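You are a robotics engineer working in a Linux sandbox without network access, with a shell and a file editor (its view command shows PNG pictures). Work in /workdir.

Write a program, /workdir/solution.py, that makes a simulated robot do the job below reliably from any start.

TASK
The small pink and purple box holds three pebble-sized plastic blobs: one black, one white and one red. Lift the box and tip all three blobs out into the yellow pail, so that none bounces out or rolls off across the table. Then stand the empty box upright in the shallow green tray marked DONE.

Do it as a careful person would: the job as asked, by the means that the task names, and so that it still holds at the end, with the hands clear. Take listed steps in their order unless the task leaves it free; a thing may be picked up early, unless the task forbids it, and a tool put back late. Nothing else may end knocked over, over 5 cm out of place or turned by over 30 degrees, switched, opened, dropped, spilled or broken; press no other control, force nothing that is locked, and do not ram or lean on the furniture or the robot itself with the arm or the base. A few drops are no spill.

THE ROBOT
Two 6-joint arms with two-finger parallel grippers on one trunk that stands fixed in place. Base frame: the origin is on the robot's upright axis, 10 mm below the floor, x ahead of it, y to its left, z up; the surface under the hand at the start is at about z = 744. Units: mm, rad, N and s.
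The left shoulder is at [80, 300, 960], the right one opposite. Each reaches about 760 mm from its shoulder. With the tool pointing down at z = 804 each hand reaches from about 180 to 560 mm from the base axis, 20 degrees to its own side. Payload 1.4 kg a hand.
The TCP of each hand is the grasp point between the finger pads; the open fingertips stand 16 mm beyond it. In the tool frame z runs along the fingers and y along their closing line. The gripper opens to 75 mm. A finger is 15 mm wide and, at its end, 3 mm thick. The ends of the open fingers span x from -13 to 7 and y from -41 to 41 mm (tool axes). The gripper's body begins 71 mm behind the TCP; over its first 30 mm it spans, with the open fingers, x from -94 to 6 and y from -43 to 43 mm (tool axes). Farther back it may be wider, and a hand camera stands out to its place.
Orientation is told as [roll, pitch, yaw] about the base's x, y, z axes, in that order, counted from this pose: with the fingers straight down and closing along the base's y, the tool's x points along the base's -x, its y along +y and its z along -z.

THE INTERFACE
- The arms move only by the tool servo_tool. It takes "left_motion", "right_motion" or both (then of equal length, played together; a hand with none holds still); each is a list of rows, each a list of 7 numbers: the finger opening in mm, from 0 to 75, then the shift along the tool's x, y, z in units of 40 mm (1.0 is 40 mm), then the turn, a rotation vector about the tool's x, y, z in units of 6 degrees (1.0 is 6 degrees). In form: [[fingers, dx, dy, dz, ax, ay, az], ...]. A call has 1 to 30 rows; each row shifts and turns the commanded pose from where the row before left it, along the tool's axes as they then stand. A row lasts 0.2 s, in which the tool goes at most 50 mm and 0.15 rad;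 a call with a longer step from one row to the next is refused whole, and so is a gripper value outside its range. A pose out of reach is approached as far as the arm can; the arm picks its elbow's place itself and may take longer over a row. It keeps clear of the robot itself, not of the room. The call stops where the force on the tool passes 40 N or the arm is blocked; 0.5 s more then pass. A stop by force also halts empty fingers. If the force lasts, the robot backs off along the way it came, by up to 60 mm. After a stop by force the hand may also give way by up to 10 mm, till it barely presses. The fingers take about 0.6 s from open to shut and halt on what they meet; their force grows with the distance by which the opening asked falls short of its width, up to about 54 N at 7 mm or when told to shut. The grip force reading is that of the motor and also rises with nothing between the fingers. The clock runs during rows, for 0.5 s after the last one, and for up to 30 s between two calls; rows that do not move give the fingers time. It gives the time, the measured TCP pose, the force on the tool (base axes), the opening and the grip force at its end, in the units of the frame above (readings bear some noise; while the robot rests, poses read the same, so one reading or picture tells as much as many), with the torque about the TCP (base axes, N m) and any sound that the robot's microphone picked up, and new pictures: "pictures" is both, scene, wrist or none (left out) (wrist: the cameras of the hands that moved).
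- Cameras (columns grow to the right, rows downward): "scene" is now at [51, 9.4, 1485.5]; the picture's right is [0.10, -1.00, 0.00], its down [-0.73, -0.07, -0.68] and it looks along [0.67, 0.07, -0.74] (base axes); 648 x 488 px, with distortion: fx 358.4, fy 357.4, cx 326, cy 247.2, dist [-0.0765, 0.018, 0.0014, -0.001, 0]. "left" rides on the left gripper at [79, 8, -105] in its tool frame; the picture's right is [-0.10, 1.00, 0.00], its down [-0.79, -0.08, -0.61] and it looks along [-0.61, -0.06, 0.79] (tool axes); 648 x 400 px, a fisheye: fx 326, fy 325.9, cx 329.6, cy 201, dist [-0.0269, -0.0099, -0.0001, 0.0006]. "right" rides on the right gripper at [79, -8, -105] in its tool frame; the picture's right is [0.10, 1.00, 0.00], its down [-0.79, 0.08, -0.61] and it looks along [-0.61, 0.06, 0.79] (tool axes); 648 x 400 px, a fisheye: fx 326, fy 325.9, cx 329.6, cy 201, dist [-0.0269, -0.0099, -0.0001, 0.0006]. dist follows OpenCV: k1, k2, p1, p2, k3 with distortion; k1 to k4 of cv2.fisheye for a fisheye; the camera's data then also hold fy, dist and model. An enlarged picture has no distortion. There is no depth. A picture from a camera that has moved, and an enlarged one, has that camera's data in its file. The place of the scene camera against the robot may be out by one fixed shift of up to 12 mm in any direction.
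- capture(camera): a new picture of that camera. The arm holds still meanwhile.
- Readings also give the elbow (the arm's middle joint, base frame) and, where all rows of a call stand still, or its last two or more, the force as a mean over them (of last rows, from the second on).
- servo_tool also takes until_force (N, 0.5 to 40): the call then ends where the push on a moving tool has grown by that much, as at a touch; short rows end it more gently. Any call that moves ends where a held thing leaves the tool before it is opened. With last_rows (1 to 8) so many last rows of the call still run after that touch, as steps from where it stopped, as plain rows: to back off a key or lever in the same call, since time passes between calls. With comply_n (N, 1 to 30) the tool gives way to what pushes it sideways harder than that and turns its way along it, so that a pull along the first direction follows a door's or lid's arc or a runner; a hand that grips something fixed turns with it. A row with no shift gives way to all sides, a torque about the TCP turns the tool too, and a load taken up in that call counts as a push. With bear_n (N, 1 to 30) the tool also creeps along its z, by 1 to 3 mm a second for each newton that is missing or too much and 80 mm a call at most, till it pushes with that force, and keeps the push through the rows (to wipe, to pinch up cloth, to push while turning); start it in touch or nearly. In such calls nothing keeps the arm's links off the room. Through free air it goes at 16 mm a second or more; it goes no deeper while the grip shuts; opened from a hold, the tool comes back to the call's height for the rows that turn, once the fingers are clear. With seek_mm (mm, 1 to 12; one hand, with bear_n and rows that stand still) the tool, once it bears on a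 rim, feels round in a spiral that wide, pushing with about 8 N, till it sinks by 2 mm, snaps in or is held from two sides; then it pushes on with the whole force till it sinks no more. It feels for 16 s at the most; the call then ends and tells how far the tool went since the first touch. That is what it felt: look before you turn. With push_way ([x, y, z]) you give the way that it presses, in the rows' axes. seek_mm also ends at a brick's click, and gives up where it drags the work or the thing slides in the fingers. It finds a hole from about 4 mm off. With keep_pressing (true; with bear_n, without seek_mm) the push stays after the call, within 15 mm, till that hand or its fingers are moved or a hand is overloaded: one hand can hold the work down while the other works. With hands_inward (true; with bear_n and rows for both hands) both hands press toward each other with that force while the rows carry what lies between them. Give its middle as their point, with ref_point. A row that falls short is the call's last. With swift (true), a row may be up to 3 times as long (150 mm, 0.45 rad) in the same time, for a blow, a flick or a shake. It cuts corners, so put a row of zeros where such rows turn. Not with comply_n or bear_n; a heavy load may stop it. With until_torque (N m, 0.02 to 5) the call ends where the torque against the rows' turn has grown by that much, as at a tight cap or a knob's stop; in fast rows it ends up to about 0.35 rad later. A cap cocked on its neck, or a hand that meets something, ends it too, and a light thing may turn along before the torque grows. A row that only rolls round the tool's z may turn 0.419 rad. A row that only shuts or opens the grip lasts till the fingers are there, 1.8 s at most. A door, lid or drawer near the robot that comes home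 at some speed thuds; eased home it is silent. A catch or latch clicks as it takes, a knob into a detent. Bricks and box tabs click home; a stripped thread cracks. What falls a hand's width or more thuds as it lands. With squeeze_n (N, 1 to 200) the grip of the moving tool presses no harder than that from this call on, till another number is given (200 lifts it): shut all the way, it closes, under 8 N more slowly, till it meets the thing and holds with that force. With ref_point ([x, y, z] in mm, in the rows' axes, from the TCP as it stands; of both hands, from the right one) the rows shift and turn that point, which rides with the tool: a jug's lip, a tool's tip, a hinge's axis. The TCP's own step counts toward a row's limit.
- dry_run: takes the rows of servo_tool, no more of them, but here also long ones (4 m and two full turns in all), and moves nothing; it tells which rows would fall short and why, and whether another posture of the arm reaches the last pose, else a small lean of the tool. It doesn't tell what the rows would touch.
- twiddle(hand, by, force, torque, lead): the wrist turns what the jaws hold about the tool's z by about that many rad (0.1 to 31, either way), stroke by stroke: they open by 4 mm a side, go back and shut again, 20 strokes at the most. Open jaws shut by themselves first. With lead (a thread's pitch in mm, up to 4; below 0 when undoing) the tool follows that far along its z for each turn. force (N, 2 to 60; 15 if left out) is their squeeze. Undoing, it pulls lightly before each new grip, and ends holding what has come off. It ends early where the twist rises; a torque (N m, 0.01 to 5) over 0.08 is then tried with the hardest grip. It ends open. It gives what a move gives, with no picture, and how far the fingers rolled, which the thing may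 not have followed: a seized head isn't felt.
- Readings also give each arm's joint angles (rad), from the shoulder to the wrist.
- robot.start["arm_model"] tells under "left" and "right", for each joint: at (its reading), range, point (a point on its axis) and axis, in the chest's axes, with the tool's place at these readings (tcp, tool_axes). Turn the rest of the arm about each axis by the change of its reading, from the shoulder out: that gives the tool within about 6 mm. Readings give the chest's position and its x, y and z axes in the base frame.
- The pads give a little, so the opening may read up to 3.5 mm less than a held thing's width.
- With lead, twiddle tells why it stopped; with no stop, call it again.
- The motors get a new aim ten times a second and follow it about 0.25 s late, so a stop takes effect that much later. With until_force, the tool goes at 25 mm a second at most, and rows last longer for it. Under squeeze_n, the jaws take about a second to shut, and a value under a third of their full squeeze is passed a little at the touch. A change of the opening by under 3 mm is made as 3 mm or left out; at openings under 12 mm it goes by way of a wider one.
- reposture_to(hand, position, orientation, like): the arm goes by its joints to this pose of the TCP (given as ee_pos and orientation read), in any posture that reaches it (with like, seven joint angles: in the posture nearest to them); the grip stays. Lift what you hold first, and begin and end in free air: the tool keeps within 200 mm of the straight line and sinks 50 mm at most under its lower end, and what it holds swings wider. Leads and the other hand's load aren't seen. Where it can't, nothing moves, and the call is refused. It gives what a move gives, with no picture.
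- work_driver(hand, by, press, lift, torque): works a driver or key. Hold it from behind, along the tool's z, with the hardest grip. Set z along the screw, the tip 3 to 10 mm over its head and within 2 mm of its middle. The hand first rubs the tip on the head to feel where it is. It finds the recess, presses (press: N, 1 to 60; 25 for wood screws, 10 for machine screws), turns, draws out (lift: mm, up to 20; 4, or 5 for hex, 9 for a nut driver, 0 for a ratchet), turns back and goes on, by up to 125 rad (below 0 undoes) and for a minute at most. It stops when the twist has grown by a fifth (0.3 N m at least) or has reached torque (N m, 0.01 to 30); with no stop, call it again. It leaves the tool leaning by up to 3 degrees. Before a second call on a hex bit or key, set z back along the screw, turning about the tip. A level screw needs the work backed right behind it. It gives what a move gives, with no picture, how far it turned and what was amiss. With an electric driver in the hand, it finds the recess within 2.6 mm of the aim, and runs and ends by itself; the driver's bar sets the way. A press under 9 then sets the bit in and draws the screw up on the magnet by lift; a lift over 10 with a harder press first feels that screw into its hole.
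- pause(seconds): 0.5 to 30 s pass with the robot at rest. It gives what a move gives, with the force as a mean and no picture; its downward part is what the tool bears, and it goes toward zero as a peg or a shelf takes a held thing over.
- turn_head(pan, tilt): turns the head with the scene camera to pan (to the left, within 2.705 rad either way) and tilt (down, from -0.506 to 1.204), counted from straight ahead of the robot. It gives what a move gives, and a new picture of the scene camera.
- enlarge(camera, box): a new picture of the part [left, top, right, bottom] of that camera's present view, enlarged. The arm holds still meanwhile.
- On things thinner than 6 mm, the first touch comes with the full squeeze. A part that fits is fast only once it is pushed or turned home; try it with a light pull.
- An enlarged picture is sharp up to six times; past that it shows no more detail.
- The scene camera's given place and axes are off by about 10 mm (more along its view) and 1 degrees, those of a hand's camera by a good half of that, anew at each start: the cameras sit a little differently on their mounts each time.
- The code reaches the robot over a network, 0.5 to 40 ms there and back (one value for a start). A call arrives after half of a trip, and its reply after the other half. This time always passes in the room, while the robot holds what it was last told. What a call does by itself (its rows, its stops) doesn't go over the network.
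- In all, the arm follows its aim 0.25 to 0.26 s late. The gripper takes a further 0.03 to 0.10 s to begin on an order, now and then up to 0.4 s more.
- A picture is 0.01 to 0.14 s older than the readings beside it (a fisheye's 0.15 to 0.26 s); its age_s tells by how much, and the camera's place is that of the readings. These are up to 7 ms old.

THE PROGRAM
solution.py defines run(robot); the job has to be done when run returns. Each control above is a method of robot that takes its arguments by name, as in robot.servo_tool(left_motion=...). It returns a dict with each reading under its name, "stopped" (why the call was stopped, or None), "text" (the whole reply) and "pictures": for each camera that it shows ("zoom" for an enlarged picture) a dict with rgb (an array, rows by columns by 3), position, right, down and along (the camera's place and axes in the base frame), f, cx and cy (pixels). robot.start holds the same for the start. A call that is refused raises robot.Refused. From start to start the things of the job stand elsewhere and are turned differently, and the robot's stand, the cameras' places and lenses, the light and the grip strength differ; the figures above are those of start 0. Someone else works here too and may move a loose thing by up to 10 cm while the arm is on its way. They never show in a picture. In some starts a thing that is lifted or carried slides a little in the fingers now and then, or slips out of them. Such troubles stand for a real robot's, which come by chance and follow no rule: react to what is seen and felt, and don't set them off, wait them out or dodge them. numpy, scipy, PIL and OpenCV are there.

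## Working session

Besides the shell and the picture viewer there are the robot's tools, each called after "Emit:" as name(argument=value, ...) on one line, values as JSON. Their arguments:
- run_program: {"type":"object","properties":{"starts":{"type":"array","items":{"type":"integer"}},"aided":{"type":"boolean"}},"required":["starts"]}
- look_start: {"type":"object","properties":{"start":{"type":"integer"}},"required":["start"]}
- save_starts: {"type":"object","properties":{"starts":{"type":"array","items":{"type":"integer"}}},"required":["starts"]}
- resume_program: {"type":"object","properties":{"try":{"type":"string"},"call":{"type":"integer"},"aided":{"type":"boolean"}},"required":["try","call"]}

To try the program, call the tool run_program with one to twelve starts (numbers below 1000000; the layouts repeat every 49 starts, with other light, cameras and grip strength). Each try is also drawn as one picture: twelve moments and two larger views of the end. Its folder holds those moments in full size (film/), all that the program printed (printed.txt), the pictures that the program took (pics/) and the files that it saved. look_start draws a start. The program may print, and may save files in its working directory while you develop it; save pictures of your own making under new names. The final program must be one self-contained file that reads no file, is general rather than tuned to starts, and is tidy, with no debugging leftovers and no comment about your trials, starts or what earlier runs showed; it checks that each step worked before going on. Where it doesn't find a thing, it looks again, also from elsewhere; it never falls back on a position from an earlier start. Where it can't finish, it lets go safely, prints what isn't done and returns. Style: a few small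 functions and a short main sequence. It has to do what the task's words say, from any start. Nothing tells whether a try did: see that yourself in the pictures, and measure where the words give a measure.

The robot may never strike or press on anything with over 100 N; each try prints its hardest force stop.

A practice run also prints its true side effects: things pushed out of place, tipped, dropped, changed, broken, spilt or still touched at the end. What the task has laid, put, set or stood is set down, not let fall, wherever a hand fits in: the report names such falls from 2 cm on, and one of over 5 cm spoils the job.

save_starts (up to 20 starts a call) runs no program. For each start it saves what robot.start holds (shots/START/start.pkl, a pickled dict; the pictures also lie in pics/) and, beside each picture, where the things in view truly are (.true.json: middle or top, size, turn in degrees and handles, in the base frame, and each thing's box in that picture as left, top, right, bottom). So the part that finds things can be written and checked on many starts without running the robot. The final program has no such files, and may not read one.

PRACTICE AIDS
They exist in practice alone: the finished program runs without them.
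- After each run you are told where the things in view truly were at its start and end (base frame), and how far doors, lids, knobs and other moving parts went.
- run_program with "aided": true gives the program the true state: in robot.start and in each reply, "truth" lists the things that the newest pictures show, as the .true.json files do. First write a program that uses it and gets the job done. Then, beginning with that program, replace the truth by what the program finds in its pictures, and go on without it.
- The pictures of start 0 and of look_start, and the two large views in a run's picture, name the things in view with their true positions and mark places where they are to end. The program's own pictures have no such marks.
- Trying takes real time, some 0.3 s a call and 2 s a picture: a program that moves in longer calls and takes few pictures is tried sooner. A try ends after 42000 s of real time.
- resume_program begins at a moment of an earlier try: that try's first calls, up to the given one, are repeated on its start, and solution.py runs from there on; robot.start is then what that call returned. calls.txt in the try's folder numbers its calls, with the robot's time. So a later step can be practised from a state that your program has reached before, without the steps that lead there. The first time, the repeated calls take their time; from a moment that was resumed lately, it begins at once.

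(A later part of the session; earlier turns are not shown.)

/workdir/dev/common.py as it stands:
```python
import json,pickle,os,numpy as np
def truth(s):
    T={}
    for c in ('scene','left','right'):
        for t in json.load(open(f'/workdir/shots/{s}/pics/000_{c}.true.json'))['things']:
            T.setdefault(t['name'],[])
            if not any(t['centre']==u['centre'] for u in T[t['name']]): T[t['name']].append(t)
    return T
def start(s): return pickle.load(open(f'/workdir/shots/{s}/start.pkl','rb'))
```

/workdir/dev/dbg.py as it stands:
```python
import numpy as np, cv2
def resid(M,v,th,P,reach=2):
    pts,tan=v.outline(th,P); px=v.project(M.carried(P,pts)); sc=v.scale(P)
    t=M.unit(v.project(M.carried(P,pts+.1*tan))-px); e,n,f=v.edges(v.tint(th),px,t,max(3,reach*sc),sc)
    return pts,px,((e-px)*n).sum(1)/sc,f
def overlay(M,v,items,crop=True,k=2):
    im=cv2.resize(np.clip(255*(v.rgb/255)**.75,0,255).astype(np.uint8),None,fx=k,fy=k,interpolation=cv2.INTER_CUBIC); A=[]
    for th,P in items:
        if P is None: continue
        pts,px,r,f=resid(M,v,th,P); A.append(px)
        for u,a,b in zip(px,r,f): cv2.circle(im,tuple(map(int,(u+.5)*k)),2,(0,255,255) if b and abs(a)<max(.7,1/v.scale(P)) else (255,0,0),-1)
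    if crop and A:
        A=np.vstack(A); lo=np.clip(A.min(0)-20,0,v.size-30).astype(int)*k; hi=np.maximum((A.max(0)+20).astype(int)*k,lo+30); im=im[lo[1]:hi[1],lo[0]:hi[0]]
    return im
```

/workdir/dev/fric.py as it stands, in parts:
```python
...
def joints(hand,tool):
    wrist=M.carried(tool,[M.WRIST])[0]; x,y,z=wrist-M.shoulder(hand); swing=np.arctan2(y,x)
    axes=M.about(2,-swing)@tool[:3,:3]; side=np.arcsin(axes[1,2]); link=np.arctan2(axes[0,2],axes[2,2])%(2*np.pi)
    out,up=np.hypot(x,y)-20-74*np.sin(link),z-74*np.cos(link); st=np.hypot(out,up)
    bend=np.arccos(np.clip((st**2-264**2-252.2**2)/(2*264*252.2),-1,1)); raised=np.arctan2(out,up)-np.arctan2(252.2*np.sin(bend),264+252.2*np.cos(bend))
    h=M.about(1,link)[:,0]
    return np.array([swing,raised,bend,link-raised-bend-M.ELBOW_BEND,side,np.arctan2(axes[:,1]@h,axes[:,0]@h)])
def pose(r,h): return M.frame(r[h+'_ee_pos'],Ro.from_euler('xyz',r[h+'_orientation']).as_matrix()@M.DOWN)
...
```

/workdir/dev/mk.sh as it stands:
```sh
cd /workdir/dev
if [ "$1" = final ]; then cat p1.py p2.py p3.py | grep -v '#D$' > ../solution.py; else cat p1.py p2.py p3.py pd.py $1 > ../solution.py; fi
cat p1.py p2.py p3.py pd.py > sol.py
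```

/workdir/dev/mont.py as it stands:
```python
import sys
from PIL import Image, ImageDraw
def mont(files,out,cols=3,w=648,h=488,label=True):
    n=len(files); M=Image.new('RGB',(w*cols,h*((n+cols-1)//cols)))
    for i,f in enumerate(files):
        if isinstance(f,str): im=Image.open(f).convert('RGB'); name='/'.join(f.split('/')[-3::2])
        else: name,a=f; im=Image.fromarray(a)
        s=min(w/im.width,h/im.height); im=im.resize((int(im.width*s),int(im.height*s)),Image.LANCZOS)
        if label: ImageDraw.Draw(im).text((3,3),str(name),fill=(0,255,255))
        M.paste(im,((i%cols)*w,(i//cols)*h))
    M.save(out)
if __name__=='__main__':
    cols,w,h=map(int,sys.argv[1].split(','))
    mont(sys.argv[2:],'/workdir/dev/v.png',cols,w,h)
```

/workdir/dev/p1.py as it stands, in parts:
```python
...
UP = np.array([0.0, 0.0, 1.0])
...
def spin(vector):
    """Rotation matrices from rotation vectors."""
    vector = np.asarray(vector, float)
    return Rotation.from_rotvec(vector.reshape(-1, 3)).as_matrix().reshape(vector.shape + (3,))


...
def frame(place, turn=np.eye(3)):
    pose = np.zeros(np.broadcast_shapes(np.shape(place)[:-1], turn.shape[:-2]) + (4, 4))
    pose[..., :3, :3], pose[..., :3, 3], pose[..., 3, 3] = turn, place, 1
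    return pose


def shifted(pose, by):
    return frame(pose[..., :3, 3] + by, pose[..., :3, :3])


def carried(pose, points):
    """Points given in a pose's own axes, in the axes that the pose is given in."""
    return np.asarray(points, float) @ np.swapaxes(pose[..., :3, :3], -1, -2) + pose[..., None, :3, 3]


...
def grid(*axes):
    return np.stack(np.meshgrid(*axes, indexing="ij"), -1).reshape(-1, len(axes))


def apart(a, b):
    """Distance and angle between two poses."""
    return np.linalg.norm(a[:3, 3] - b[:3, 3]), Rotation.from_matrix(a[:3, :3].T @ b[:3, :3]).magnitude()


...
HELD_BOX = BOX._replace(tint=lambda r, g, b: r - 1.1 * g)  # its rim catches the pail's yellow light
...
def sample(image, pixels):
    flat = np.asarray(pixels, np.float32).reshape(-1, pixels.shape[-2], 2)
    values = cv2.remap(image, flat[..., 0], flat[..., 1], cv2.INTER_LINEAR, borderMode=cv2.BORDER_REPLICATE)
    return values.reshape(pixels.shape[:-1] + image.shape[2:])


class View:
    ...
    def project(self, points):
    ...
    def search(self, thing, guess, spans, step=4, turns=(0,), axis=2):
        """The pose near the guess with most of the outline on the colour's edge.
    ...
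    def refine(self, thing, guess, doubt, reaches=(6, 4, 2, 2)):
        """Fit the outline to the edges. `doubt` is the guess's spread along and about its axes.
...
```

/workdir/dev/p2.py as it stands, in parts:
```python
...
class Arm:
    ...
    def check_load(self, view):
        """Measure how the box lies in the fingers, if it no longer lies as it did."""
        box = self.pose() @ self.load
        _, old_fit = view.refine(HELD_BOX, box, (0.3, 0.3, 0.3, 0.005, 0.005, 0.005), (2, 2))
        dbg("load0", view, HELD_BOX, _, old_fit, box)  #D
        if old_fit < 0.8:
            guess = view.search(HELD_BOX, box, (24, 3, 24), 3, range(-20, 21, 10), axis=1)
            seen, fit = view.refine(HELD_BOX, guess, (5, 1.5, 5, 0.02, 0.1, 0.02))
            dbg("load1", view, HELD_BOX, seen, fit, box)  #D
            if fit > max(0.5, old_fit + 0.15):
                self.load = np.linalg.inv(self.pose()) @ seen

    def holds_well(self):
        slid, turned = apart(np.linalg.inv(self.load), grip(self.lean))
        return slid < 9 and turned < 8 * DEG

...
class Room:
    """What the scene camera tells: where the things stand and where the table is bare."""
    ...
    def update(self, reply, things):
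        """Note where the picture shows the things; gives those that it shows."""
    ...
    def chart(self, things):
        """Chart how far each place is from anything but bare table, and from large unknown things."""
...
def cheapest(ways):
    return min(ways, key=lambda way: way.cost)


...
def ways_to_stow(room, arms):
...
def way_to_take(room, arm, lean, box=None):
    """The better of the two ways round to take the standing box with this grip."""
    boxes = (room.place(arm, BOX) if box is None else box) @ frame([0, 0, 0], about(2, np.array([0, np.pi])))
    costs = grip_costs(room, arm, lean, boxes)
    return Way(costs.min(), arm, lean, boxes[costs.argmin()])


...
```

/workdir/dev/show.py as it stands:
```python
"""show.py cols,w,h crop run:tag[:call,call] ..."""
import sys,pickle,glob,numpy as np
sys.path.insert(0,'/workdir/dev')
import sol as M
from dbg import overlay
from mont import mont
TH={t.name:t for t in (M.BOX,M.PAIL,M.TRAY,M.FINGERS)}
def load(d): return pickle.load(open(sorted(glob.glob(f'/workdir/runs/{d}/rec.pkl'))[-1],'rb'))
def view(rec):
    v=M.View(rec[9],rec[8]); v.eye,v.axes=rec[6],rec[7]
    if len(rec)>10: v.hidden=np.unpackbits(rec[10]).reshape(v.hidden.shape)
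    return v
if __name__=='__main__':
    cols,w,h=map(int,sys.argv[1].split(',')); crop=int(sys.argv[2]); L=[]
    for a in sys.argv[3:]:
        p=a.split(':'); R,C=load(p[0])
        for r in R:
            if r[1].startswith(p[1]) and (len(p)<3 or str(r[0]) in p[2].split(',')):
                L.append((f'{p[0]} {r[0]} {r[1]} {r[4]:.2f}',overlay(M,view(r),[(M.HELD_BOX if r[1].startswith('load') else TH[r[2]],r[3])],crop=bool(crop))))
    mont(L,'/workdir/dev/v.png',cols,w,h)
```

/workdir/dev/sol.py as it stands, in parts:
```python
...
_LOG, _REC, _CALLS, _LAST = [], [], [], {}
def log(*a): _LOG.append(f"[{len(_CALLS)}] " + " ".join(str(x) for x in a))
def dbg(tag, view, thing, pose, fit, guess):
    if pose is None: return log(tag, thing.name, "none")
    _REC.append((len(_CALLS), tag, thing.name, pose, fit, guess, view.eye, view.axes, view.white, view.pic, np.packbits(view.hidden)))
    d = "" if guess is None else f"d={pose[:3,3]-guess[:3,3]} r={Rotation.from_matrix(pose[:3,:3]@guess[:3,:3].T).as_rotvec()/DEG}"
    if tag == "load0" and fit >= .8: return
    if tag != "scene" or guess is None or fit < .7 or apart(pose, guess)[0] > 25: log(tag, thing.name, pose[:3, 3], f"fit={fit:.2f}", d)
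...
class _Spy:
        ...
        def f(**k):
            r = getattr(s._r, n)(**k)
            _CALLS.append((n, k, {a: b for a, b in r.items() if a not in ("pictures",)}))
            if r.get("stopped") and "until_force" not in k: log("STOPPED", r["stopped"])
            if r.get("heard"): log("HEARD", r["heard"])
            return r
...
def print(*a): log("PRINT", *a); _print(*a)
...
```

```bash
cd /workdir && python3 dev/show.py 3,520,330 0 012_start8:box:9 012_start8:load:15 012_start12:load:14 012_start16:load1:15; grep -n "load\|touch" runs/012_start8/log.txt | head -20; python3 - <<'E'
import sys; sys.path.insert(0,'/workdir/dev')
from show import load
for d,cs in (('012_start8',(13,14,15,16,17)),('012_start12',(12,13,14,16))):
    R,C=load(d)
    for c in cs:
        print(d,c,[t for t in C[c-1][2]['truth'] if t['name']=='small printed box'])
E
```

```text
13:[15] load0 box [501.4 222.5 776.4] fit=0.45 d=[0.2 0.4 0.2] r=[ 0.   0.2 -0. ]
14:[15] load1 box [516.4 217.6 750. ] fit=1.00 d=[ 15.2  -4.5 -26.2] r=[ 2.3 25.3  0.4]
26:[32] load0 box [495.8 219.2 776.9] fit=0.14 d=[0.2 0.  0.3] r=[0.1 0.1 0. ]
27:[32] load1 box [508.1 217.9 753.5] fit=0.96 d=[ 12.5  -1.3 -23.1] r=[ 2.6 24.7  0.5]
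30:[35] load0 box [540.   92.8 786.3] fit=0.46 d=[-0.   0.   0.8] r=[-0.1 -0.1 -0. ]
31:[35] load1 box [542.2  99.2 786.9] fit=0.64 d=[2.1 6.4 1.4] r=[ 0.6 -0.2  0. ]
32:[37] touch [ 2.8  3.3 -0.5] [-4.1, 4.0, 4.6]
42:[51] load0 box [532.7  90.1 777.8] fit=0.45 d=[ 0.2 -0.2 -0. ] r=[ 0. -0.  0.]
43:[51] load1 box [534.7  92.1 778.2] fit=0.84 d=[2.3 1.8 0.3] r=[-0.1  0.5  0.4]
47:[55] load0 box [667.  117.8 917.9] fit=0.61 d=[ 0.1 -0.3  0.3] r=[-0. -0.  0.]
48:[55] load1 box [668.9 116.6 917.5] fit=0.89 d=[ 2.  -1.4 -0.1] r=[ 0.6  1.2 -0.4]
63:[75] load0 box [744.1 111.  861.2] fit=0.74 d=[-0.3  0.1  0.3] r=[-0.  -0.1 -0. ]
64:[75] load1 box [743.6 111.1 861.7] fit=0.82 d=[-0.8  0.3  0.8] r=[0.4 0.6 0.3]
69:[79] load0 box [738.8 109.1 859.8] fit=0.49 d=[-0.1  0.2  0.1] r=[-0.1 -0.  -0. ]
70:[79] load1 box [736.  110.1 865.5] fit=0.51 d=[-3.   1.2  5.8] r=[ 4.4 14.6  0.3]
74:[83] load0 box [651.  132.8 904.2] fit=0.50 d=[-0.  0.  0.] r=[ 0. -0. -0.]
75:[83] load1 box [650.2 133.2 902. ] fit=0.97 d=[-0.8  0.4 -2.2] r=[ 0.2  0.6 -0.2]
79:[86] load0 box [447.9  -0.9 785.3] fit=0.64 d=[ 0.2 -0.   0.2] r=[ 0. -0.  0.]
80:[86] load1 box [447.4  -0.3 786.7] fit=0.84 d=[-0.2  0.5  1.6] r=[-2.   1.3  0.3]
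81:[88] touch [ 0.9 -4.6 10.9] [-1.9, 0.8, 4.7]
012_start8 13 [{'name': 'small printed box', 'centre': [505.0, 217.0, 746.0], 'size': [76.0, 50.0, 38.0], 'yaw': -4.0, 'tilt': 0, 'foot_top_z': [727.0, 765.0]}]
012_start8 14 [{'name': 'small printed box', 'centre': [500.0, 219.0, 765.0], 'size': [76.0, 50.0, 38.0], 'yaw': -4.0, 'tilt': 2, 'foot_top_z': [744.0, 785.0]}]
012_start8 15 [{'name': 'small printed box', 'centre': [500.0, 219.0, 765.0], 'size': [76.0, 50.0, 38.0], 'yaw': -4.0, 'tilt': 2, 'foot_top_z': [744.0, 785.0]}]
012_start8 16 [{'name': 'small printed box', 'centre': [500.0, 219.0, 765.0], 'size': [76.0, 50.0, 38.0], 'yaw': -4.0, 'tilt': 2, 'foot_top_z': [744.0, 785.0]}]
012_start8 17 [{'name': 'small printed box', 'centre': [499.0, 219.0, 746.0], 'size': [76.0, 50.0, 38.0], 'yaw': -4.0, 'tilt': 0, 'foot_top_z': [727.0, 765.0]}]
012_start12 12 [{'name': 'small printed box', 'centre': [479.0, 308.0, 763.0], 'size': [76.0, 50.0, 38.0], 'yaw': 1.0, 'tilt': 0, 'foot_top_z': [744.0, 782.0]}]
012_start12 13 [{'name': 'small printed box', 'centre': [476.0, 307.0, 783.0], 'size': [76.0, 50.0, 38.0], 'yaw': 0.0, 'tilt': 1, 'foot_top_z': [763.0, 803.0]}]
012_start12 14 [{'name': 'small printed box', 'centre': [476.0, 307.0, 783.0], 'size': [76.0, 50.0, 38.0], 'yaw': 0.0, 'tilt': 1, 'foot_top_z': [763.0, 803.0]}]
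012_start12 16 [{'name': 'small printed box', 'centre': [410.0, 209.0, 796.0], 'size': [76.0, 50.0, 38.0], 'yaw': -92.0, 'tilt': 21, 'foot_top_z': [763.0, 829.0]}]
```

View /workdir/dev/v.png

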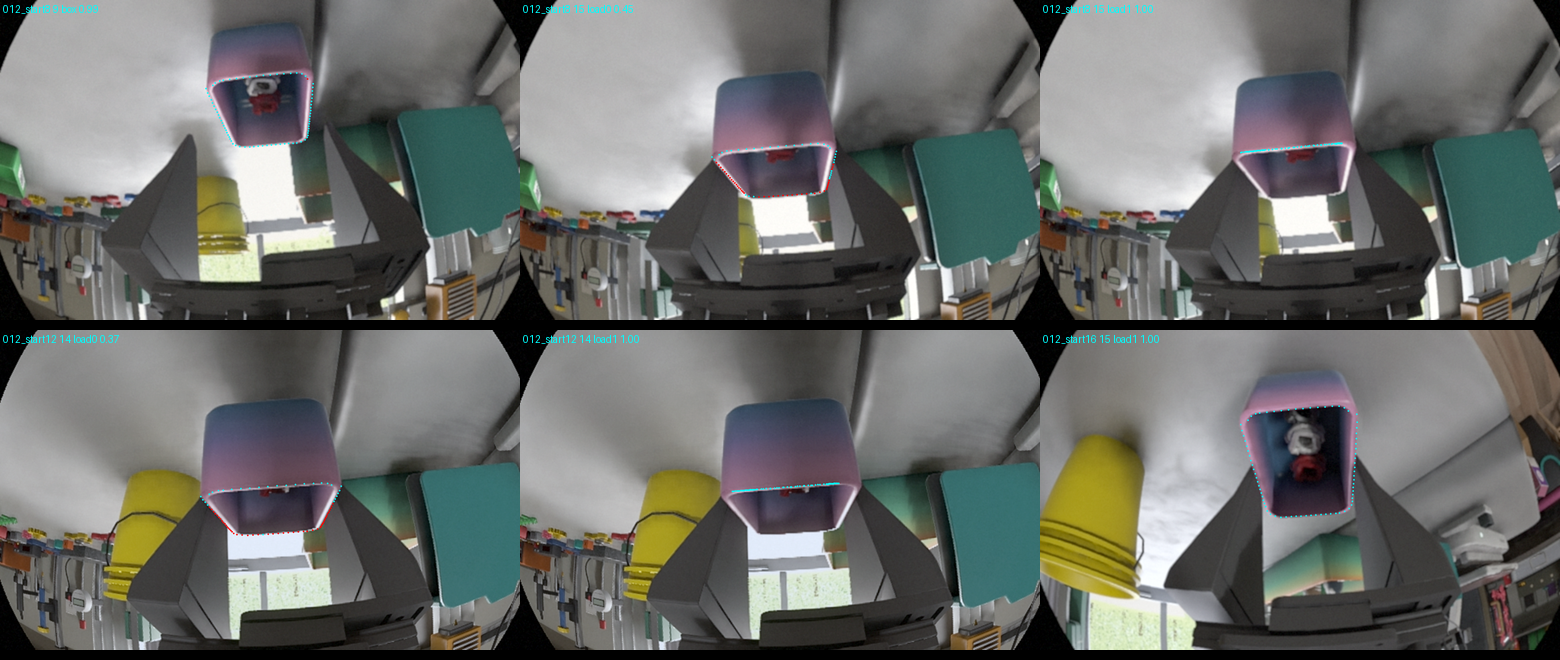

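```bash
cd /workdir && ls runs; cat dev/dbg.py dev/mont.py dev/fric.py | head -70
```

```text
004_start0
005_start0
006_start14
006_start17
007_start17
008_start0
009_start0
009_start1
009_start2
010_start2
010_start3
010_start4
010_start5
011_start10
011_start11
011_start6
011_start7
011_start8
011_start9
012_start12
012_start13
012_start14
012_start15
012_start16
012_start17
012_start7
012_start8
import numpy as np, cv2
def resid(M,v,th,P,reach=2):
    pts,tan=v.outline(th,P); px=v.project(M.carried(P,pts)); sc=v.scale(P)
    t=M.unit(v.project(M.carried(P,pts+.1*tan))-px); e,n,f=v.edges(v.tint(th),px,t,max(3,reach*sc),sc)
    return pts,px,((e-px)*n).sum(1)/sc,f
def overlay(M,v,items,crop=True,k=2):
    im=cv2.resize(np.clip(255*(v.rgb/255)**.75,0,255).astype(np.uint8),None,fx=k,fy=k,interpolation=cv2.INTER_CUBIC); A=[]
    for th,P in items:
        if P is None: continue
        pts,px,r,f=resid(M,v,th,P); A.append(px)
        for u,a,b in zip(px,r,f): cv2.circle(im,tuple(map(int,(u+.5)*k)),2,(0,255,255) if b and abs(a)<max(.7,1/v.scale(P)) else (255,0,0),-1)
    if crop and A:
        A=np.vstack(A); lo=np.clip(A.min(0)-20,0,v.size-30).astype(int)*k; hi=np.maximum((A.max(0)+20).astype(int)*k,lo+30); im=im[lo[1]:hi[1],lo[0]:hi[0]]
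    return im
import sys
from PIL import Image, ImageDraw
def mont(files,out,cols=3,w=648,h=488,label=True):
    n=len(files); M=Image.new('RGB',(w*cols,h*((n+cols-1)//cols)))
    for i,f in enumerate(files):
        if isinstance(f,str): im=Image.open(f).convert('RGB'); name='/'.join(f.split('/')[-3::2])
        else: name,a=f; im=Image.fromarray(a)
        s=min(w/im.width,h/im.height); im=im.resize((int(im.width*s),int(im.height*s)),Image.LANCZOS)
        if label: ImageDraw.Draw(im).text((3,3),str(name),fill=(0,255,255))
        M.paste(im,((i%cols)*w,(i//cols)*h))
    M.save(out)
if __name__=='__main__':
    cols,w,h=map(int,sys.argv[1].split(','))
    mont(sys.argv[2:],'/workdir/dev/v.png',cols,w,h)
import sys; sys.path.insert(0,'/workdir/dev')
import numpy as np, sol as M
from show import load
from common import start
from scipy.spatial.transform import Rotation as Ro
def joints(hand,tool):
    wrist=M.carried(tool,[M.WRIST])[0]; x,y,z=wrist-M.shoulder(hand); swing=np.arctan2(y,x)
    axes=M.about(2,-swing)@tool[:3,:3]; side=np.arcsin(axes[1,2]); link=np.arctan2(axes[0,2],axes[2,2])%(2*np.pi)
    out,up=np.hypot(x,y)-20-74*np.sin(link),z-74*np.cos(link); st=np.hypot(out,up)
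    bend=np.arccos(np.clip((st**2-264**2-252.2**2)/(2*264*252.2),-1,1)); raised=np.arctan2(out,up)-np.arctan2(252.2*np.sin(bend),264+252.2*np.cos(bend))
    h=M.about(1,link)[:,0]
    return np.array([swing,raised,bend,link-raised-bend-M.ELBOW_BEND,side,np.arctan2(axes[:,1]@h,axes[:,0]@h)])
def pose(r,h): return M.frame(r[h+'_ee_pos'],Ro.from_euler('xyz',r[h+'_orientation']).as_matrix()@M.DOWN)
if __name__=='__main__':
    d=sys.argv[1]; R,C=load(d); s=int(d.split('start')[1]); h=sys.argv[2]; cmd=pose(start(s),h); q0=joints(h,cmd)
    np.set_printoptions(precision=1,suppress=True,sign=' ')
    for i,(n,k,r) in enumerate(C,1):
        if h+'_motion' not in k: continue
        for row in np.array(k[h+'_motion']): cmd=cmd@M.frame(row[1:4]*40,M.spin(row[4:]*6*M.DEG))
        P=pose(r,h); q=joints(h,P)
        if int(sys.argv[3])<=i<=int(sys.argv[4]) and len(k[h+'_motion'])>1: print(i,len(k[h+'_motion']),'dq',np.degrees(q-q0).round().astype(int),'err',np.degrees(q-joints(h,cmd)),(P-cmd)[:3,3].round().astype(int),'BEAR' if 'bear_n' in k else '')
        if 'bear_n' in k: cmd=P
        q0=q
```

```bash
cd /workdir && cat > dev/lowfit.py <<'E'
import sys,glob; sys.path.insert(0,'/workdir/dev')
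import numpy as np, sol as M
from show import load, view
from dbg import overlay
from mont import mont
L=[]
for p in sys.argv[1:]:
  for d in sorted(glob.glob(f'/workdir/runs/{p}*')):
    d=d.split('/')[-1]; R,C=load(d)
    for a,r in zip(R,R[1:]):
        if r[1]=='load1' and max(r[4],a[4])<0.8: L.append((f'{d} {r[0]} {a[4]:.2f} {r[4]:.2f}',overlay(M,view(a),[(M.HELD_BOX,a[3])])))
print(len(L)); mont(L[:32],'/workdir/dev/v.png',8,230,280)
E
python3 dev/lowfit.py 011 012
```

```text
56
```

View /workdir/dev/v.png

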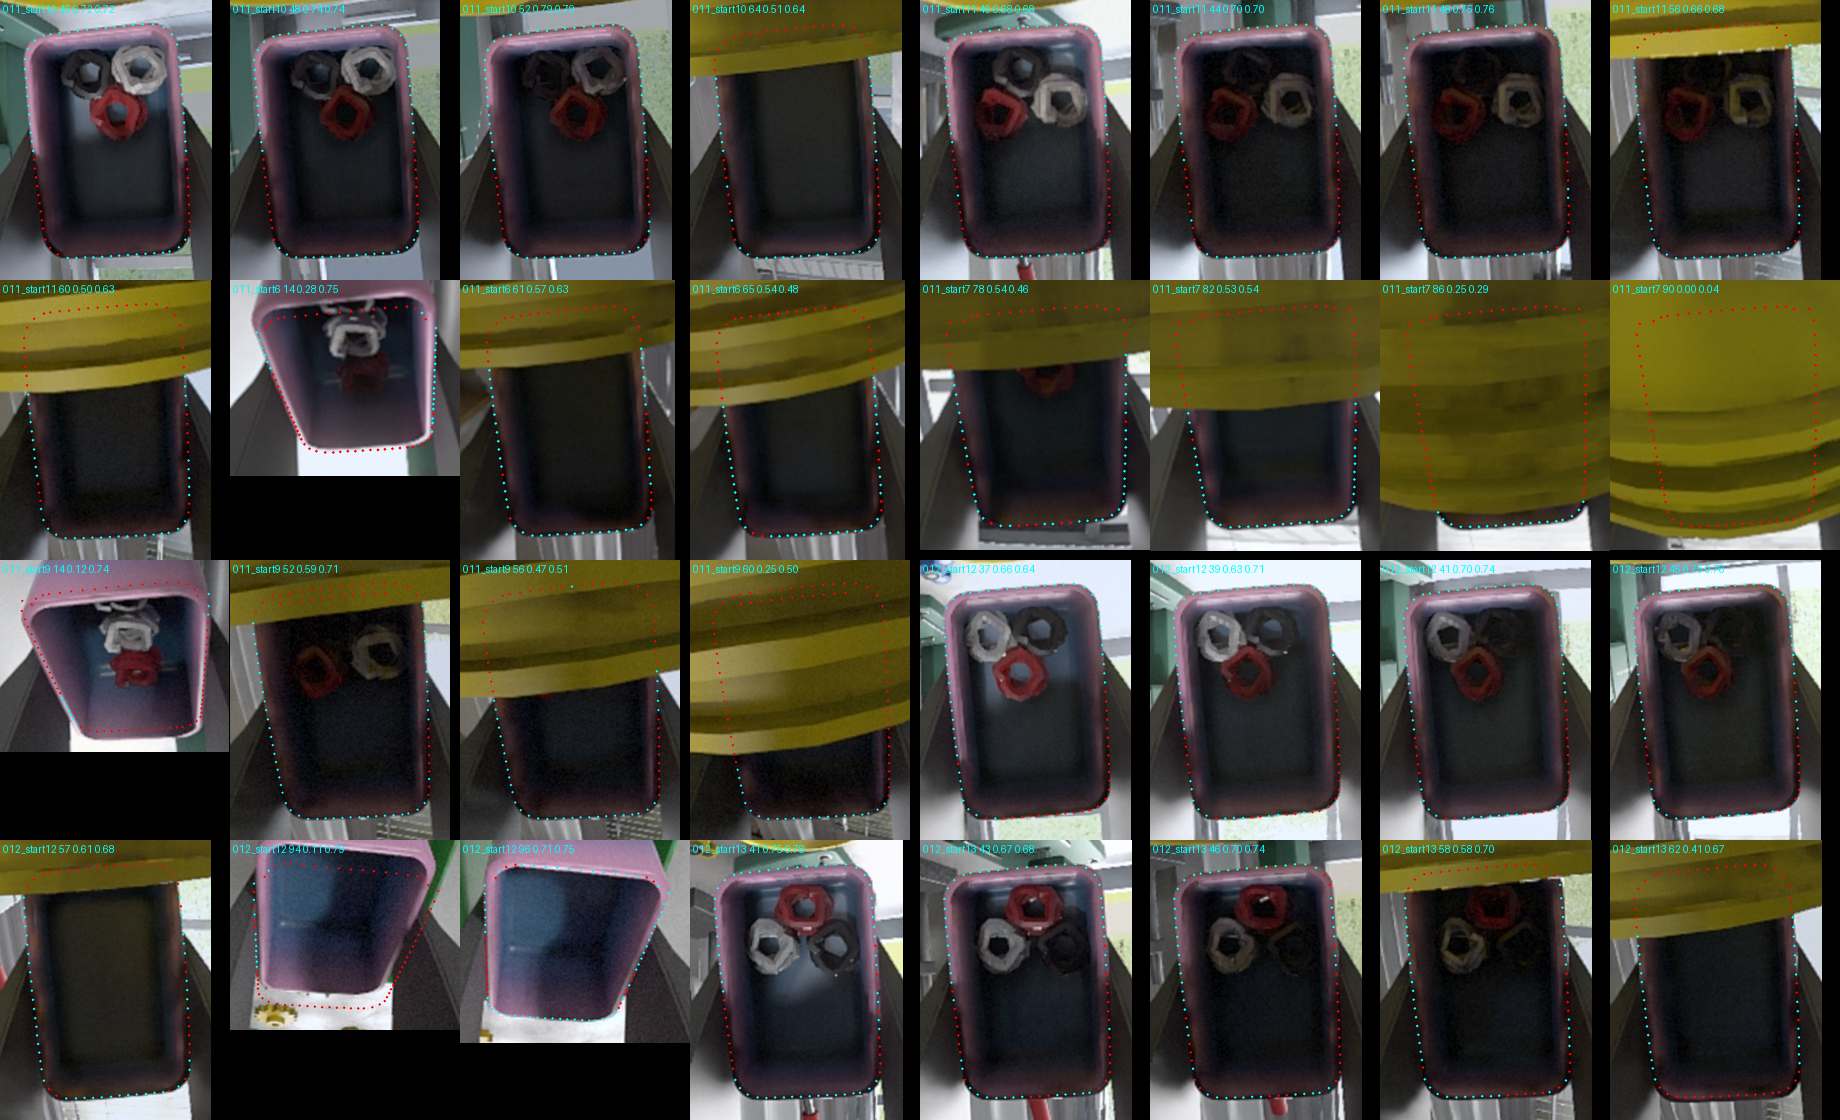

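```bash
cd /workdir && cat > dev/fric2.py <<'E'
import sys; sys.path.insert(0,'/workdir/dev')
import numpy as np, sol as M
from show import load
from fric import joints,pose
from common import start
np.set_printoptions(precision=1,suppress=True,sign=' ')
d=sys.argv[1]; R,C=load(d); h=sys.argv[2]; lo,hi=map(int,sys.argv[3:5])
cmd=pose(C[lo-2][2],h); q0=joints(h,cmd); c0=q0
for i in range(lo,hi+1):
    n,k,r=C[i-1]
    if h+'_motion' not in k: continue
    for row in np.array(k[h+'_motion']): cmd=cmd@M.frame(row[1:4]*40,M.spin(row[4:]*6*M.DEG))
    q=joints(h,pose(r,h)); c=joints(h,cmd)
    if len(k[h+'_motion'])>1: print(i,'cmd',np.degrees(c-c0)[1:4],'dq',np.degrees(q-q0)[1:4])
    q0,c0=q,c
E
python3 dev/fric2.py 012_start16 left 60 82;python3 dev/fric2.py 012_start7 left 42 66; python3 dev/fric2.py 012_start12 left 38 60
```

```text
60 cmd [  7.    0.8 -17.7] dq [  6.4   1.  -17.9]
62 cmd [ -1.1  14.9 -26.7] dq [  0.   13.9 -26.2]
63 cmd [-2.  -1.3  2.9] dq [-1.5 -0.   1.7]
65 cmd [ 1.9  3.  -7.2] dq [ 0.3  2.2 -6.2]
66 cmd [ 0.2  2.  -3.3] dq [ 0.2  1.6 -2.9]
67 cmd [ 0.1  2.4 -4.2] dq [ 0.3  2.2 -4.1]
69 cmd [-1.7  1.8 -2.4] dq [-0.2  2.1 -2.9]
70 cmd [ 2.2  3.6 -8.6] dq [ 0.7  3.  -8.2]
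71 cmd [ 0.3  1.6 -3. ] dq [ 0.4  1.9 -3.4]
73 cmd [-2.3 -1.2  5.2] dq [-0.7  0.   3.5]
74 cmd [ 2.4  2.3 -7.4] dq [ 0.6  0.8 -5.2]
75 cmd [ 0.6  1.8 -3.9] dq [ 0.8  1.7 -3.8]
77 cmd [ 1.1  3.3 -8.9] dq [ 1.1  3.6 -9.4]
78 cmd [ 0.9  0.9 -3.8] dq [ 1.   0.6 -3.5]
79 cmd [ 1.1  1.1 -4.2] dq [ 1.1  1.  -4.2]
81 cmd [ 2.   1.6 -6.8] dq [ 2.3  1.4 -7. ]
82 cmd [ 2.   0.7 -5.7] dq [ 1.9  0.6 -5.4]
42 cmd [  6.9   1.4 -21.7] dq [  7.    0.7 -20.5]
43 cmd [ 0.3 -1.5  0.9] dq [ 0.4 -1.3  0.5]
45 cmd [ -3.1  10.4 -15.8] dq [ -1.2   9.5 -15. ]
46 cmd [-0.8  2.1 -2.6] dq [-0.8  2.2 -2.9]
48 cmd [-2.9  8.1 -8.2] dq [-2.9  7.9 -7.8]
49 cmd [-0.5  3.2 -4.9] dq [-0.6  3.2 -4.9]
50 cmd [-0.1  2.6 -4.5] dq [-0.2  2.7 -4.5]
52 cmd [-0.8  3.9 -5.7] dq [-0.8  4.2 -5.9]
53 cmd [ 2.   2.4 -6.6] dq [ 0.3  2.4 -6.7]
54 cmd [ 0.2  1.3 -2.1] dq [-0.   1.2 -1.9]
56 cmd [-2.4  1.5  0.8] dq [-0.5  1.4  0.1]
57 cmd [ 2.4  2.4 -7.5] dq [ 0.3  2.7 -7.1]
58 cmd [ 0.6  0.8 -2.7] dq [ 0.5  0.8 -2.4]
60 cmd [ 0.6  2.1 -5.5] dq [ 0.6  2.1 -5.5]
61 cmd [ 0.8  0.8 -3.6] dq [ 0.8  1.  -4. ]
62 cmd [ 1.   0.5 -3.3] dq [ 0.9  0.3 -2.8]
64 cmd [ 0.8  1.2 -3.9] dq [ 1.   1.2 -4.4]
65 cmd [ 1.6  0.3 -4.9] dq [ 1.7  0.2 -4.5]
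66 cmd [-15.3 -29.2  96.3] dq [-14.8 -28.1  94.4]
38 cmd [  6.5   5.2 -19.9] dq [  5.4   5.1 -19.5]
40 cmd [  2.7   4.1 -13.5] dq [  2.8   3.9 -13.5]
42 cmd [ 0.8  1.2 -3.5] dq [ 1.   0.8 -3.4]
43 cmd [-1.8  1.2 -1.3] dq [-0.2  1.3 -1.5]
44 cmd [-0.6  3.6 -5.9] dq [-0.9  3.6 -5.5]
46 cmd [ 1.8  4.3 -9.1] dq [ 0.4  4.1 -9. ]
47 cmd [ 0.1  1.6 -2.6] dq [ 0.2  1.5 -2.7]
48 cmd [ 0.1  1.9 -3.7] dq [ 0.3  1.6 -3.4]
50 cmd [ 0.8 -4.   7.3] dq [ 0.7 -2.6  5.8]
51 cmd [-1.6 -0.1 -0.2] dq [-0.2 -0.3  0.3]
52 cmd [ 2.   3.9 -9. ] dq [ 0.7  2.6 -8. ]
54 cmd [ 0.3  3.7 -7.1] dq [ 0.4  3.8 -7.2]
55 cmd [ 0.4  1.7 -3.9] dq [ 0.4  1.7 -3.8]
56 cmd [ 0.7  1.5 -4.2] dq [ 0.6  1.7 -4.3]
58 cmd [  3.6   3.3 -13.4] dq [  4.1   2.9 -13.6]
59 cmd [ 1.8  1.5 -6.2] dq [ 1.5  1.6 -6. ]
60 cmd [-11.3 -41.9 105.2] dq [-11.7 -40.2 103.8]
```

```bash
cd /workdir && cat dev/common.py; ls dev; cat > dev/plan2.py <<'E'
import sys; sys.path.insert(0,'/workdir/dev')
import numpy as np, sol as M
from common import start
class A:
    def __init__(s,h): s.hand=h; s.offset=np.zeros(3); s.load=None
arms=[A('left'),A('right')]
for s in range(49):
    room=M.Room(None); th=(M.BOX,M.PAIL,M.TRAY)
    if len(room.update(start(s),th))<3: print(s,'missing'); continue
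    room.chart(th)
    st=M.ways_to_stow(room,arms)
    print(s,'take',[round(float(M.way_to_take(room,arms[0],l).cost),1) for l in (10,20,30)],'stow',[round(float(min(w.cost for w in st if w.lean==l)),1) for l in (0,10,20,30)],end=' || ' if s%2==0 else '\n')
E
python3 dev/plan2.py
```

```text
import json,pickle,os,numpy as np
def truth(s):
    T={}
    for c in ('scene','left','right'):
        for t in json.load(open(f'/workdir/shots/{s}/pics/000_{c}.true.json'))['things']:
            T.setdefault(t['name'],[])
            if not any(t['centre']==u['centre'] for u in T[t['name']]): T[t['name']].append(t)
    return T
def start(s): return pickle.load(open(f'/workdir/shots/{s}/start.pkl','rb'))
calls.py
common.py
dbg.py
e1.py
e2.py
fitpail.py
fric.py
fric2.py
kin.py
lowfit.py
m0.png
m1.png
m2.png
m3.png
m4.png
m5.png
mk.sh
mont.py
moved.py
p1.py
p2.py
p3.py
pd.py
pour.py
reach.py
show.py
sol.py
sum.py
t.py
t2.py
tmap.py
v.png
vis.py
0 take [0.0, 0.2, 0.4] stow [0.2, 0.0, 0.2, 0.4] || 1 take [7.0, 0.3, 0.4] stow [0.2, 0.0, 0.2, 0.4]
2 take [12.8, 8.7, 12.4] stow [0.2, 0.0, 0.2, 0.4] || 3 take [10.6, 5.2, 2.9] stow [9.7, 3.9, 0.5, 0.4]
4 take [6.4, 0.2, 0.4] stow [0.2, 0.0, 0.2, 0.4] || 5 take [0.0, 4.9, 12.4] stow [1.1, 0.5, 0.3, 0.4]
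6 take [10.6, 3.3, 0.4] stow [0.2, 0.0, 0.2, 0.4] || 7 take [11.0, 3.2, 12.4] stow [0.2, 0.0, 0.2, 0.4]
8 take [7.1, 1.7, 0.4] stow [0.2, 0.0, 0.2, 0.4] || 9 take [9.8, 1.7, 0.4] stow [0.4, 0.4, 0.6, 1.3]
10 take [9.8, 12.2, 12.4] stow [0.2, 0.0, 0.2, 0.5] || 11 take [8.2, 3.2, 12.4] stow [3.1, 0.4, 0.2, 0.4]
12 take [107.9, 2.2, 1.3] stow [0.5, 0.3, 0.3, 0.7] || 13 take [10.6, 5.2, 12.4] stow [5.9, 4.1, 1.3, 0.4]
14 take [5.3, 2.2, 9.7] stow [0.3, 0.0, 0.2, 0.9] || 15 take [4.7, 4.9, 12.4] stow [0.2, 0.0, 0.2, 0.4]
16 take [12.0, 10.8, 6.8] stow [0.2, 0.0, 0.4, 0.5] || 17 take [11.0, 6.8, 12.4] stow [2.3, 0.3, 0.2, 0.4]
18 take [11.9, 12.1, 12.3] stow [0.5, 0.0, 0.2, 0.4] || 19 take [6.4, 5.6, 12.4] stow [0.2, 0.0, 0.2, 0.4]
20 take [17.0, 17.1, 17.3] stow [373.2, 235.0, 110.8, 2.5] || 21 take [14.2, 14.4, 14.3] stow [3.6, 1.0, 0.6, 0.5]
22 take [12.0, 12.2, 9.4] stow [0.2, 0.0, 0.2, 0.4] || 23 take [119.4, 119.0, 118.2] stow [6.2, 0.9, 0.2, 0.4]
24 take [119.0, 118.1, 17.7] stow [0.3, 0.0, 0.2, 0.4] || 25 take [12.1, 9.3, 9.5] stow [1.1, 1.0, 0.8, 1.0]
26 take [14.5, 14.6, 14.8] stow [6.9, 3.6, 0.4, 0.4] || 27 take [10.2, 8.9, 12.8] stow [10.2, 1.8, 0.3, 0.4]
28 take [9.8, 3.7, 6.4] stow [0.2, 0.0, 0.2, 0.6] || 29 take [8.1, 6.3, 6.5] stow [0.2, 0.0, 0.2, 0.4]
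30 take [12.2, 6.0, 12.6] stow [1.1, 0.3, 0.2, 0.4] || 31 take [8.2, 0.5, 0.5] stow [0.2, 0.0, 0.2, 0.4]
32 take [107.9, 12.5, 12.5] stow [0.3, 0.0, 0.2, 0.4] || 33 take [11.7, 5.2, 12.7] stow [0.2, 0.0, 0.2, 0.4]
34 take [7.0, 1.0, 0.7] stow [0.5, 0.0, 0.3, 1.0] || 35 take [12.5, 12.6, 13.6] stow [0.5, 0.0, 0.2, 0.4]
36 take [11.0, 4.8, 4.7] stow [0.2, 0.0, 0.2, 0.4] || 37 take [17.4, 17.5, 17.7] stow [0.5, 0.3, 0.2, 0.5]
38 take [4.7, 0.2, 0.4] stow [6.7, 4.6, 1.7, 1.0] || 39 take [103.6, 4.9, 12.8] stow [0.2, 0.0, 0.2, 0.4]
40 missing
41 take [110.6, 2.5, 1.1] stow [3.8, 1.1, 0.2, 0.4]
42 take [6.4, 1.2, 5.5] stow [0.2, 0.0, 0.2, 0.4] || 43 take [9.8, 1.1, 0.4] stow [0.2, 0.0, 0.2, 0.4]
44 take [4.7, 0.3, 0.4] stow [4.2, 0.7, 0.2, 0.4] || 45 missing
46 take [116.7, 14.7, 13.6] stow [123.7, 114.0, 1.6, 0.4] || 47 take [11.0, 3.2, 12.4] stow [5.3, 2.5, 0.4, 0.4]
48 take [12.0, 10.8, 12.4] stow [0.2, 0.0, 0.2, 0.4] || 
```

```bash
cd /workdir && python3 - <<'E'
import re
s=open('dev/p2.py').read()
old=s[s.index("        if old_fit < 0.8:"):s.index("    def holds_well")]
new='''        if old_fit < 0.8:
            guess = view.search(HELD_BOX, shifted(box, -12 * UP), (18, 3, 18), 3, (-10, 0, 10), axis=1)
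            seen, fit = view.refine(HELD_BOX, guess, (5, 1.5, 5, 0.02, 0.1, 0.02))
            edge_on = (view.eye - seen[:3, 3]) @ seen[:3, 2] < 25
            dbg("load1", view, HELD_BOX, seen, fit, box)  #D
            if not edge_on and fit > max(old_fit + 0.15, min(0.5 + 2 * apart(seen, box)[1], 0.85)):
                log("load taken")  #D
                self.load = np.linalg.inv(self.pose()) @ seen

'''
open('dev/p2.py','w').write(s.replace(old,new))
E
sh dev/mk.sh; cat > dev/loadtest.py <<'E'
import sys,glob; sys.path.insert(0,'/workdir/dev')
import numpy as np, sol as M
from show import load, view
from dbg import overlay
from mont import mont
from fric import pose
L=[];n=0
class A(M.Arm):
    def __init__(s,P,load): s.P=P; s.load=load
    def pose(s): return s.P
for p in sys.argv[1:]:
  for d in sorted(glob.glob(f'/workdir/runs/{p}*')):
    d=d.split('/')[-1]; R,C=load(d)
    for a,r in zip(R,R[1:]):
        if r[1]!='load1': continue
        n+=1; old=r[3] if r[4]>max(.5,a[4]+.15) else a[5]
        arm=A(np.eye(4),a[5]); v=view(a); arm.check_load(v); new=arm.load
        dd,da=M.apart(old,new); fit=M._REC[-1][4]
        if dd>3.5 or da>4*M.DEG:
            print(d,r[0],f'fit0 {a[4]:.2f} old {r[4]:.2f} new {fit:.2f} old',(old-a[5])[:3,3],round(M.apart(old,a[5])[1]/M.DEG),'new',(new-a[5])[:3,3],round(M.apart(new,a[5])[1]/M.DEG))
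            L.append((f'{d} {r[0]}',overlay(M,v,[(M.HELD_BOX,new)])))
print(n,len(L)); mont(L[:24],'/workdir/dev/v.png',6,260,260)
E
python3 dev/loadtest.py 010 011 012
```

```text
011_start7 78 fit0 0.54 old 0.46 new 0.72 old [0. 0. 0.] 0 new [0.2 0.1 4.7] 4
012_start12 14 fit0 0.37 old 1.00 new 0.66 old [ 22.1  -3.  -25.8] 23 new [ 3.8 -0.8 -3.5] 4
012_start17 59 fit0 0.59 old 0.78 new 0.66 old [-0.3  1.5  6.9] 11 new [0. 0. 0.] 0
012_start17 67 fit0 0.51 old 0.70 new 0.68 old [-1.9 -3.4 -4.4] 9 new [0. 0. 0.] 0
012_start8 15 fit0 0.45 old 1.00 new 0.71 old [ 15.2  -4.5 -26.2] 25 new [ 8.9 -2.5 -5.4] 1
012_start8 32 fit0 0.14 old 0.96 new 0.72 old [ 12.5  -1.3 -23.1] 25 new [10.1 -2.5 -5. ] 1
012_start8 35 fit0 0.46 old 0.64 new 0.86 old [2.1 6.4 1.4] 1 new [0. 0. 0.] 0
146 7
```

View /workdir/dev/v.png

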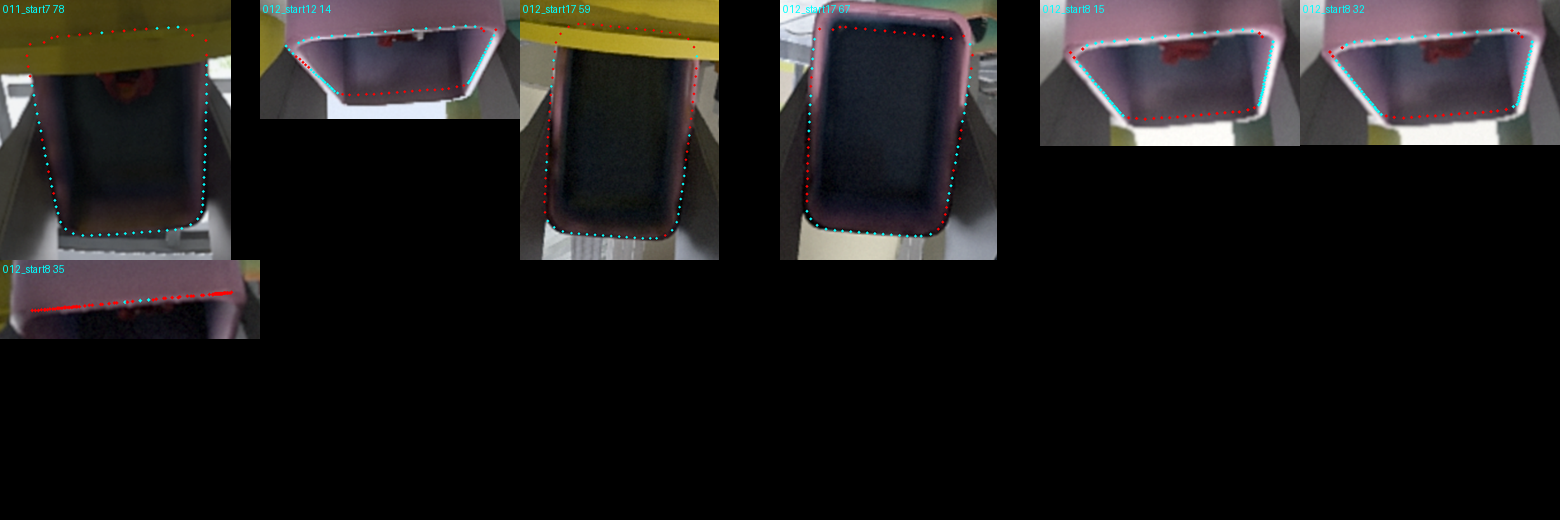

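```bash
cd /workdir && cat > dev/plan3.py <<'E'
import sys; sys.path.insert(0,'/workdir/dev')
import numpy as np, sol as M
from common import start
class A:
    def __init__(s,h): s.hand=h; s.offset=np.zeros(3); s.load=None
arms=[A('left'),A('right')]
for s in range(49):
    room=M.Room(None); th=(M.BOX,M.PAIL,M.TRAY)
    if len(room.update(start(s),th))<3: continue
    room.chart(th)
    w=M.cheapest(M.ways_to_stow(room,arms)); rel=np.linalg.inv(room.poses[M.TRAY])@w.box
    print(f"{s}:{w.arm.hand[0]}{w.lean} rel{np.degrees(np.arctan2(rel[1,0],rel[0,0])):.0f} yaw{np.degrees(np.arctan2(w.box[1,0],w.box[0,0])):.0f}",end=' | ')
E
python3 dev/plan3.py; echo; grep -h "final " runs/01[012]*/log.txt; grep -h "ways" runs/012_start13/log.txt
```

```text
0:r10 rel-0 yaw-83 | 1:r10 rel-0 yaw55 | 2:r10 rel180 yaw94 | 3:r30 rel-0 yaw50 | 4:r10 rel-0 yaw67 | 5:r20 rel-0 yaw14 | 6:r10 rel180 yaw103 | 7:l10 rel0 yaw-52 | 8:r10 rel-0 yaw-57 | 9:r10 rel180 yaw87 | 10:r10 rel-0 yaw45 | 11:r20 rel0 yaw20 | 12:r10 rel-0 yaw23 | 13:r30 rel0 yaw82 | 14:r10 rel0 yaw-9 | 15:r10 rel0 yaw-24 | 16:r10 rel0 yaw-32 | 17:r20 rel-0 yaw62 | 18:r10 rel-0 yaw47 | 19:r10 rel-0 yaw-21 | 20:r30 rel10 yaw-20 | 21:r30 rel-0 yaw1 | 22:r10 rel0 yaw-77 | 23:r20 rel0 yaw-14 | 24:r10 rel0 yaw-18 | 25:r20 rel10 yaw-57 | 26:r30 rel-0 yaw0 | 27:r20 rel0 yaw-15 | 28:r10 rel-0 yaw52 | 29:r10 rel-0 yaw-9 | 30:r20 rel180 yaw101 | 31:r10 rel0 yaw-14 | 32:r10 rel0 yaw77 | 33:r10 rel-0 yaw43 | 34:r10 rel-0 yaw68 | 35:r10 rel0 yaw26 | 36:r10 rel-0 yaw11 | 37:r20 rel180 yaw-93 | 38:r30 rel10 yaw-49 | 39:r10 rel0 yaw7 | 41:r20 rel-0 yaw-27 | 42:r10 rel0 yaw-56 | 43:r10 rel180 yaw90 | 44:l20 rel0 yaw-49 | 46:r30 rel0 yaw-14 | 47:r30 rel0 yaw20 | 48:r10 rel180 yaw104 | 
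[88] final [[-0.  -0.   1. ]
[85] final [[-0.   0.   1. ]
[85] final [[ 0.  -0.   1. ]
[82] final [[ 0.   0.   1. ]
[103] final [[ 0.  -0.   1. ]
[98] final [[-0.  -0.   1. ]
[103] final [[-0.  -0.   1. ]
[128] final [[ 0.  -0.   1. ]
[98] final [[ 0.   0.   1. ]
[103] final [-4.2 -1.2 13. ] 1.4014568430107985
[99] final [-26.9   2.9  10.6] 0.4309775165283066
[114] final [ 4.2 -0.6  9.9] 0.6072648544819881
[113] final [ 2.6  2.  11.4] 0.8618406688604024
[139] final [ 3.9  5.9 11.2] 1.4756746259957199
[100] final [ 2.6 -6.4 11.9] 0.9280490561292194
[103] final [ 3.8  0.8 12.1] 1.75374565905001
[142] final [ 7.4  7.  14. ] 3.692476724449198
[4] ways [('l', -35, 0.1), ('l', -30, 0.1), ('l', -25, 0.4), ('l', -20, 2.2), ('r', -35, 1.7), ('r', -30, 0.8), ('r', -25, 0.7), ('r', -20, 1.1)]
[18] ways [('l', -35, 0.1), ('l', -30, 0.1), ('l', -25, 0.4), ('l', -20, 2.8), ('r', -35, 1.6), ('r', -30, 0.7), ('r', -25, 0.7), ('r', -20, 1.1)]
[27] ways [('l', -35, 0.1), ('l', -30, 0.1), ('l', -25, 0.4), ('l', -20, 2.8), ('r', -35, 1.7), ('r', -30, 0.8), ('r', -25, 0.7), ('r', -20, 1.1)]
[38] ways [('l', -35, 0.1), ('l', -30, 0.1), ('l', -25, 0.4), ('l', -20, 2.6), ('r', -35, 1.7), ('r', -30, 0.8), ('r', -25, 0.7), ('r', -20, 1.1)]
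[67] ways [('r', 0, 7.0), ('r', 10, 4.6), ('r', 20, 1.5), ('r', 30, 0.5)]
[77] ways [('r', 0, 7.0), ('r', 10, 4.6), ('r', 20, 1.5), ('r', 30, 0.5)]
[88] ways [('r', 20, 5.6), ('r', 30, 2.6)]
```

```bash
cd /workdir && cat > dev/empty.py <<'E'
import sys,glob; sys.path.insert(0,'/workdir/dev')
import numpy as np, sol as M, cv2
from show import load, view
from mont import mont
L=[]
def floor(v,box):
    xs,ys=np.arange(-32,20,.5),np.arange(-19,19.1,.5)
    return M.sample(v.rgb,v.project(M.carried(box,M.grid(xs,ys,[-30]))).reshape(len(xs),len(ys),2))
for p in sys.argv[1:]:
  for d in sorted(glob.glob(f'/workdir/runs/{p}*')):
    d=d.split('/')[-1]; R,C=load(d)
    for tag in ('pail','empty'):
        c=[r for r in R if r[1]==tag]
        if not c: continue
        B=[q for q in R if q[0]==c[0][0] and q[1].startswith('load')]; b=max(B,key=lambda q:q[4]); f=floor(view(b),b[3])
        g=np.log(f.mean(2)+15); dog=cv2.GaussianBlur(g,(0,0),2)-cv2.GaussianBlur(g,(0,0),5)
        L.append((d[4:]+tag[0],np.vstack([np.clip(255*(f/200)**.6,0,255).astype(np.uint8),np.repeat(np.clip(128+dog*900,0,255).astype(np.uint8)[...,None],3,2)])))
mont(L,'/workdir/dev/v.png',14,110,300)
E
python3 dev/empty.py 010 011 012
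```

```text
(no output)
```

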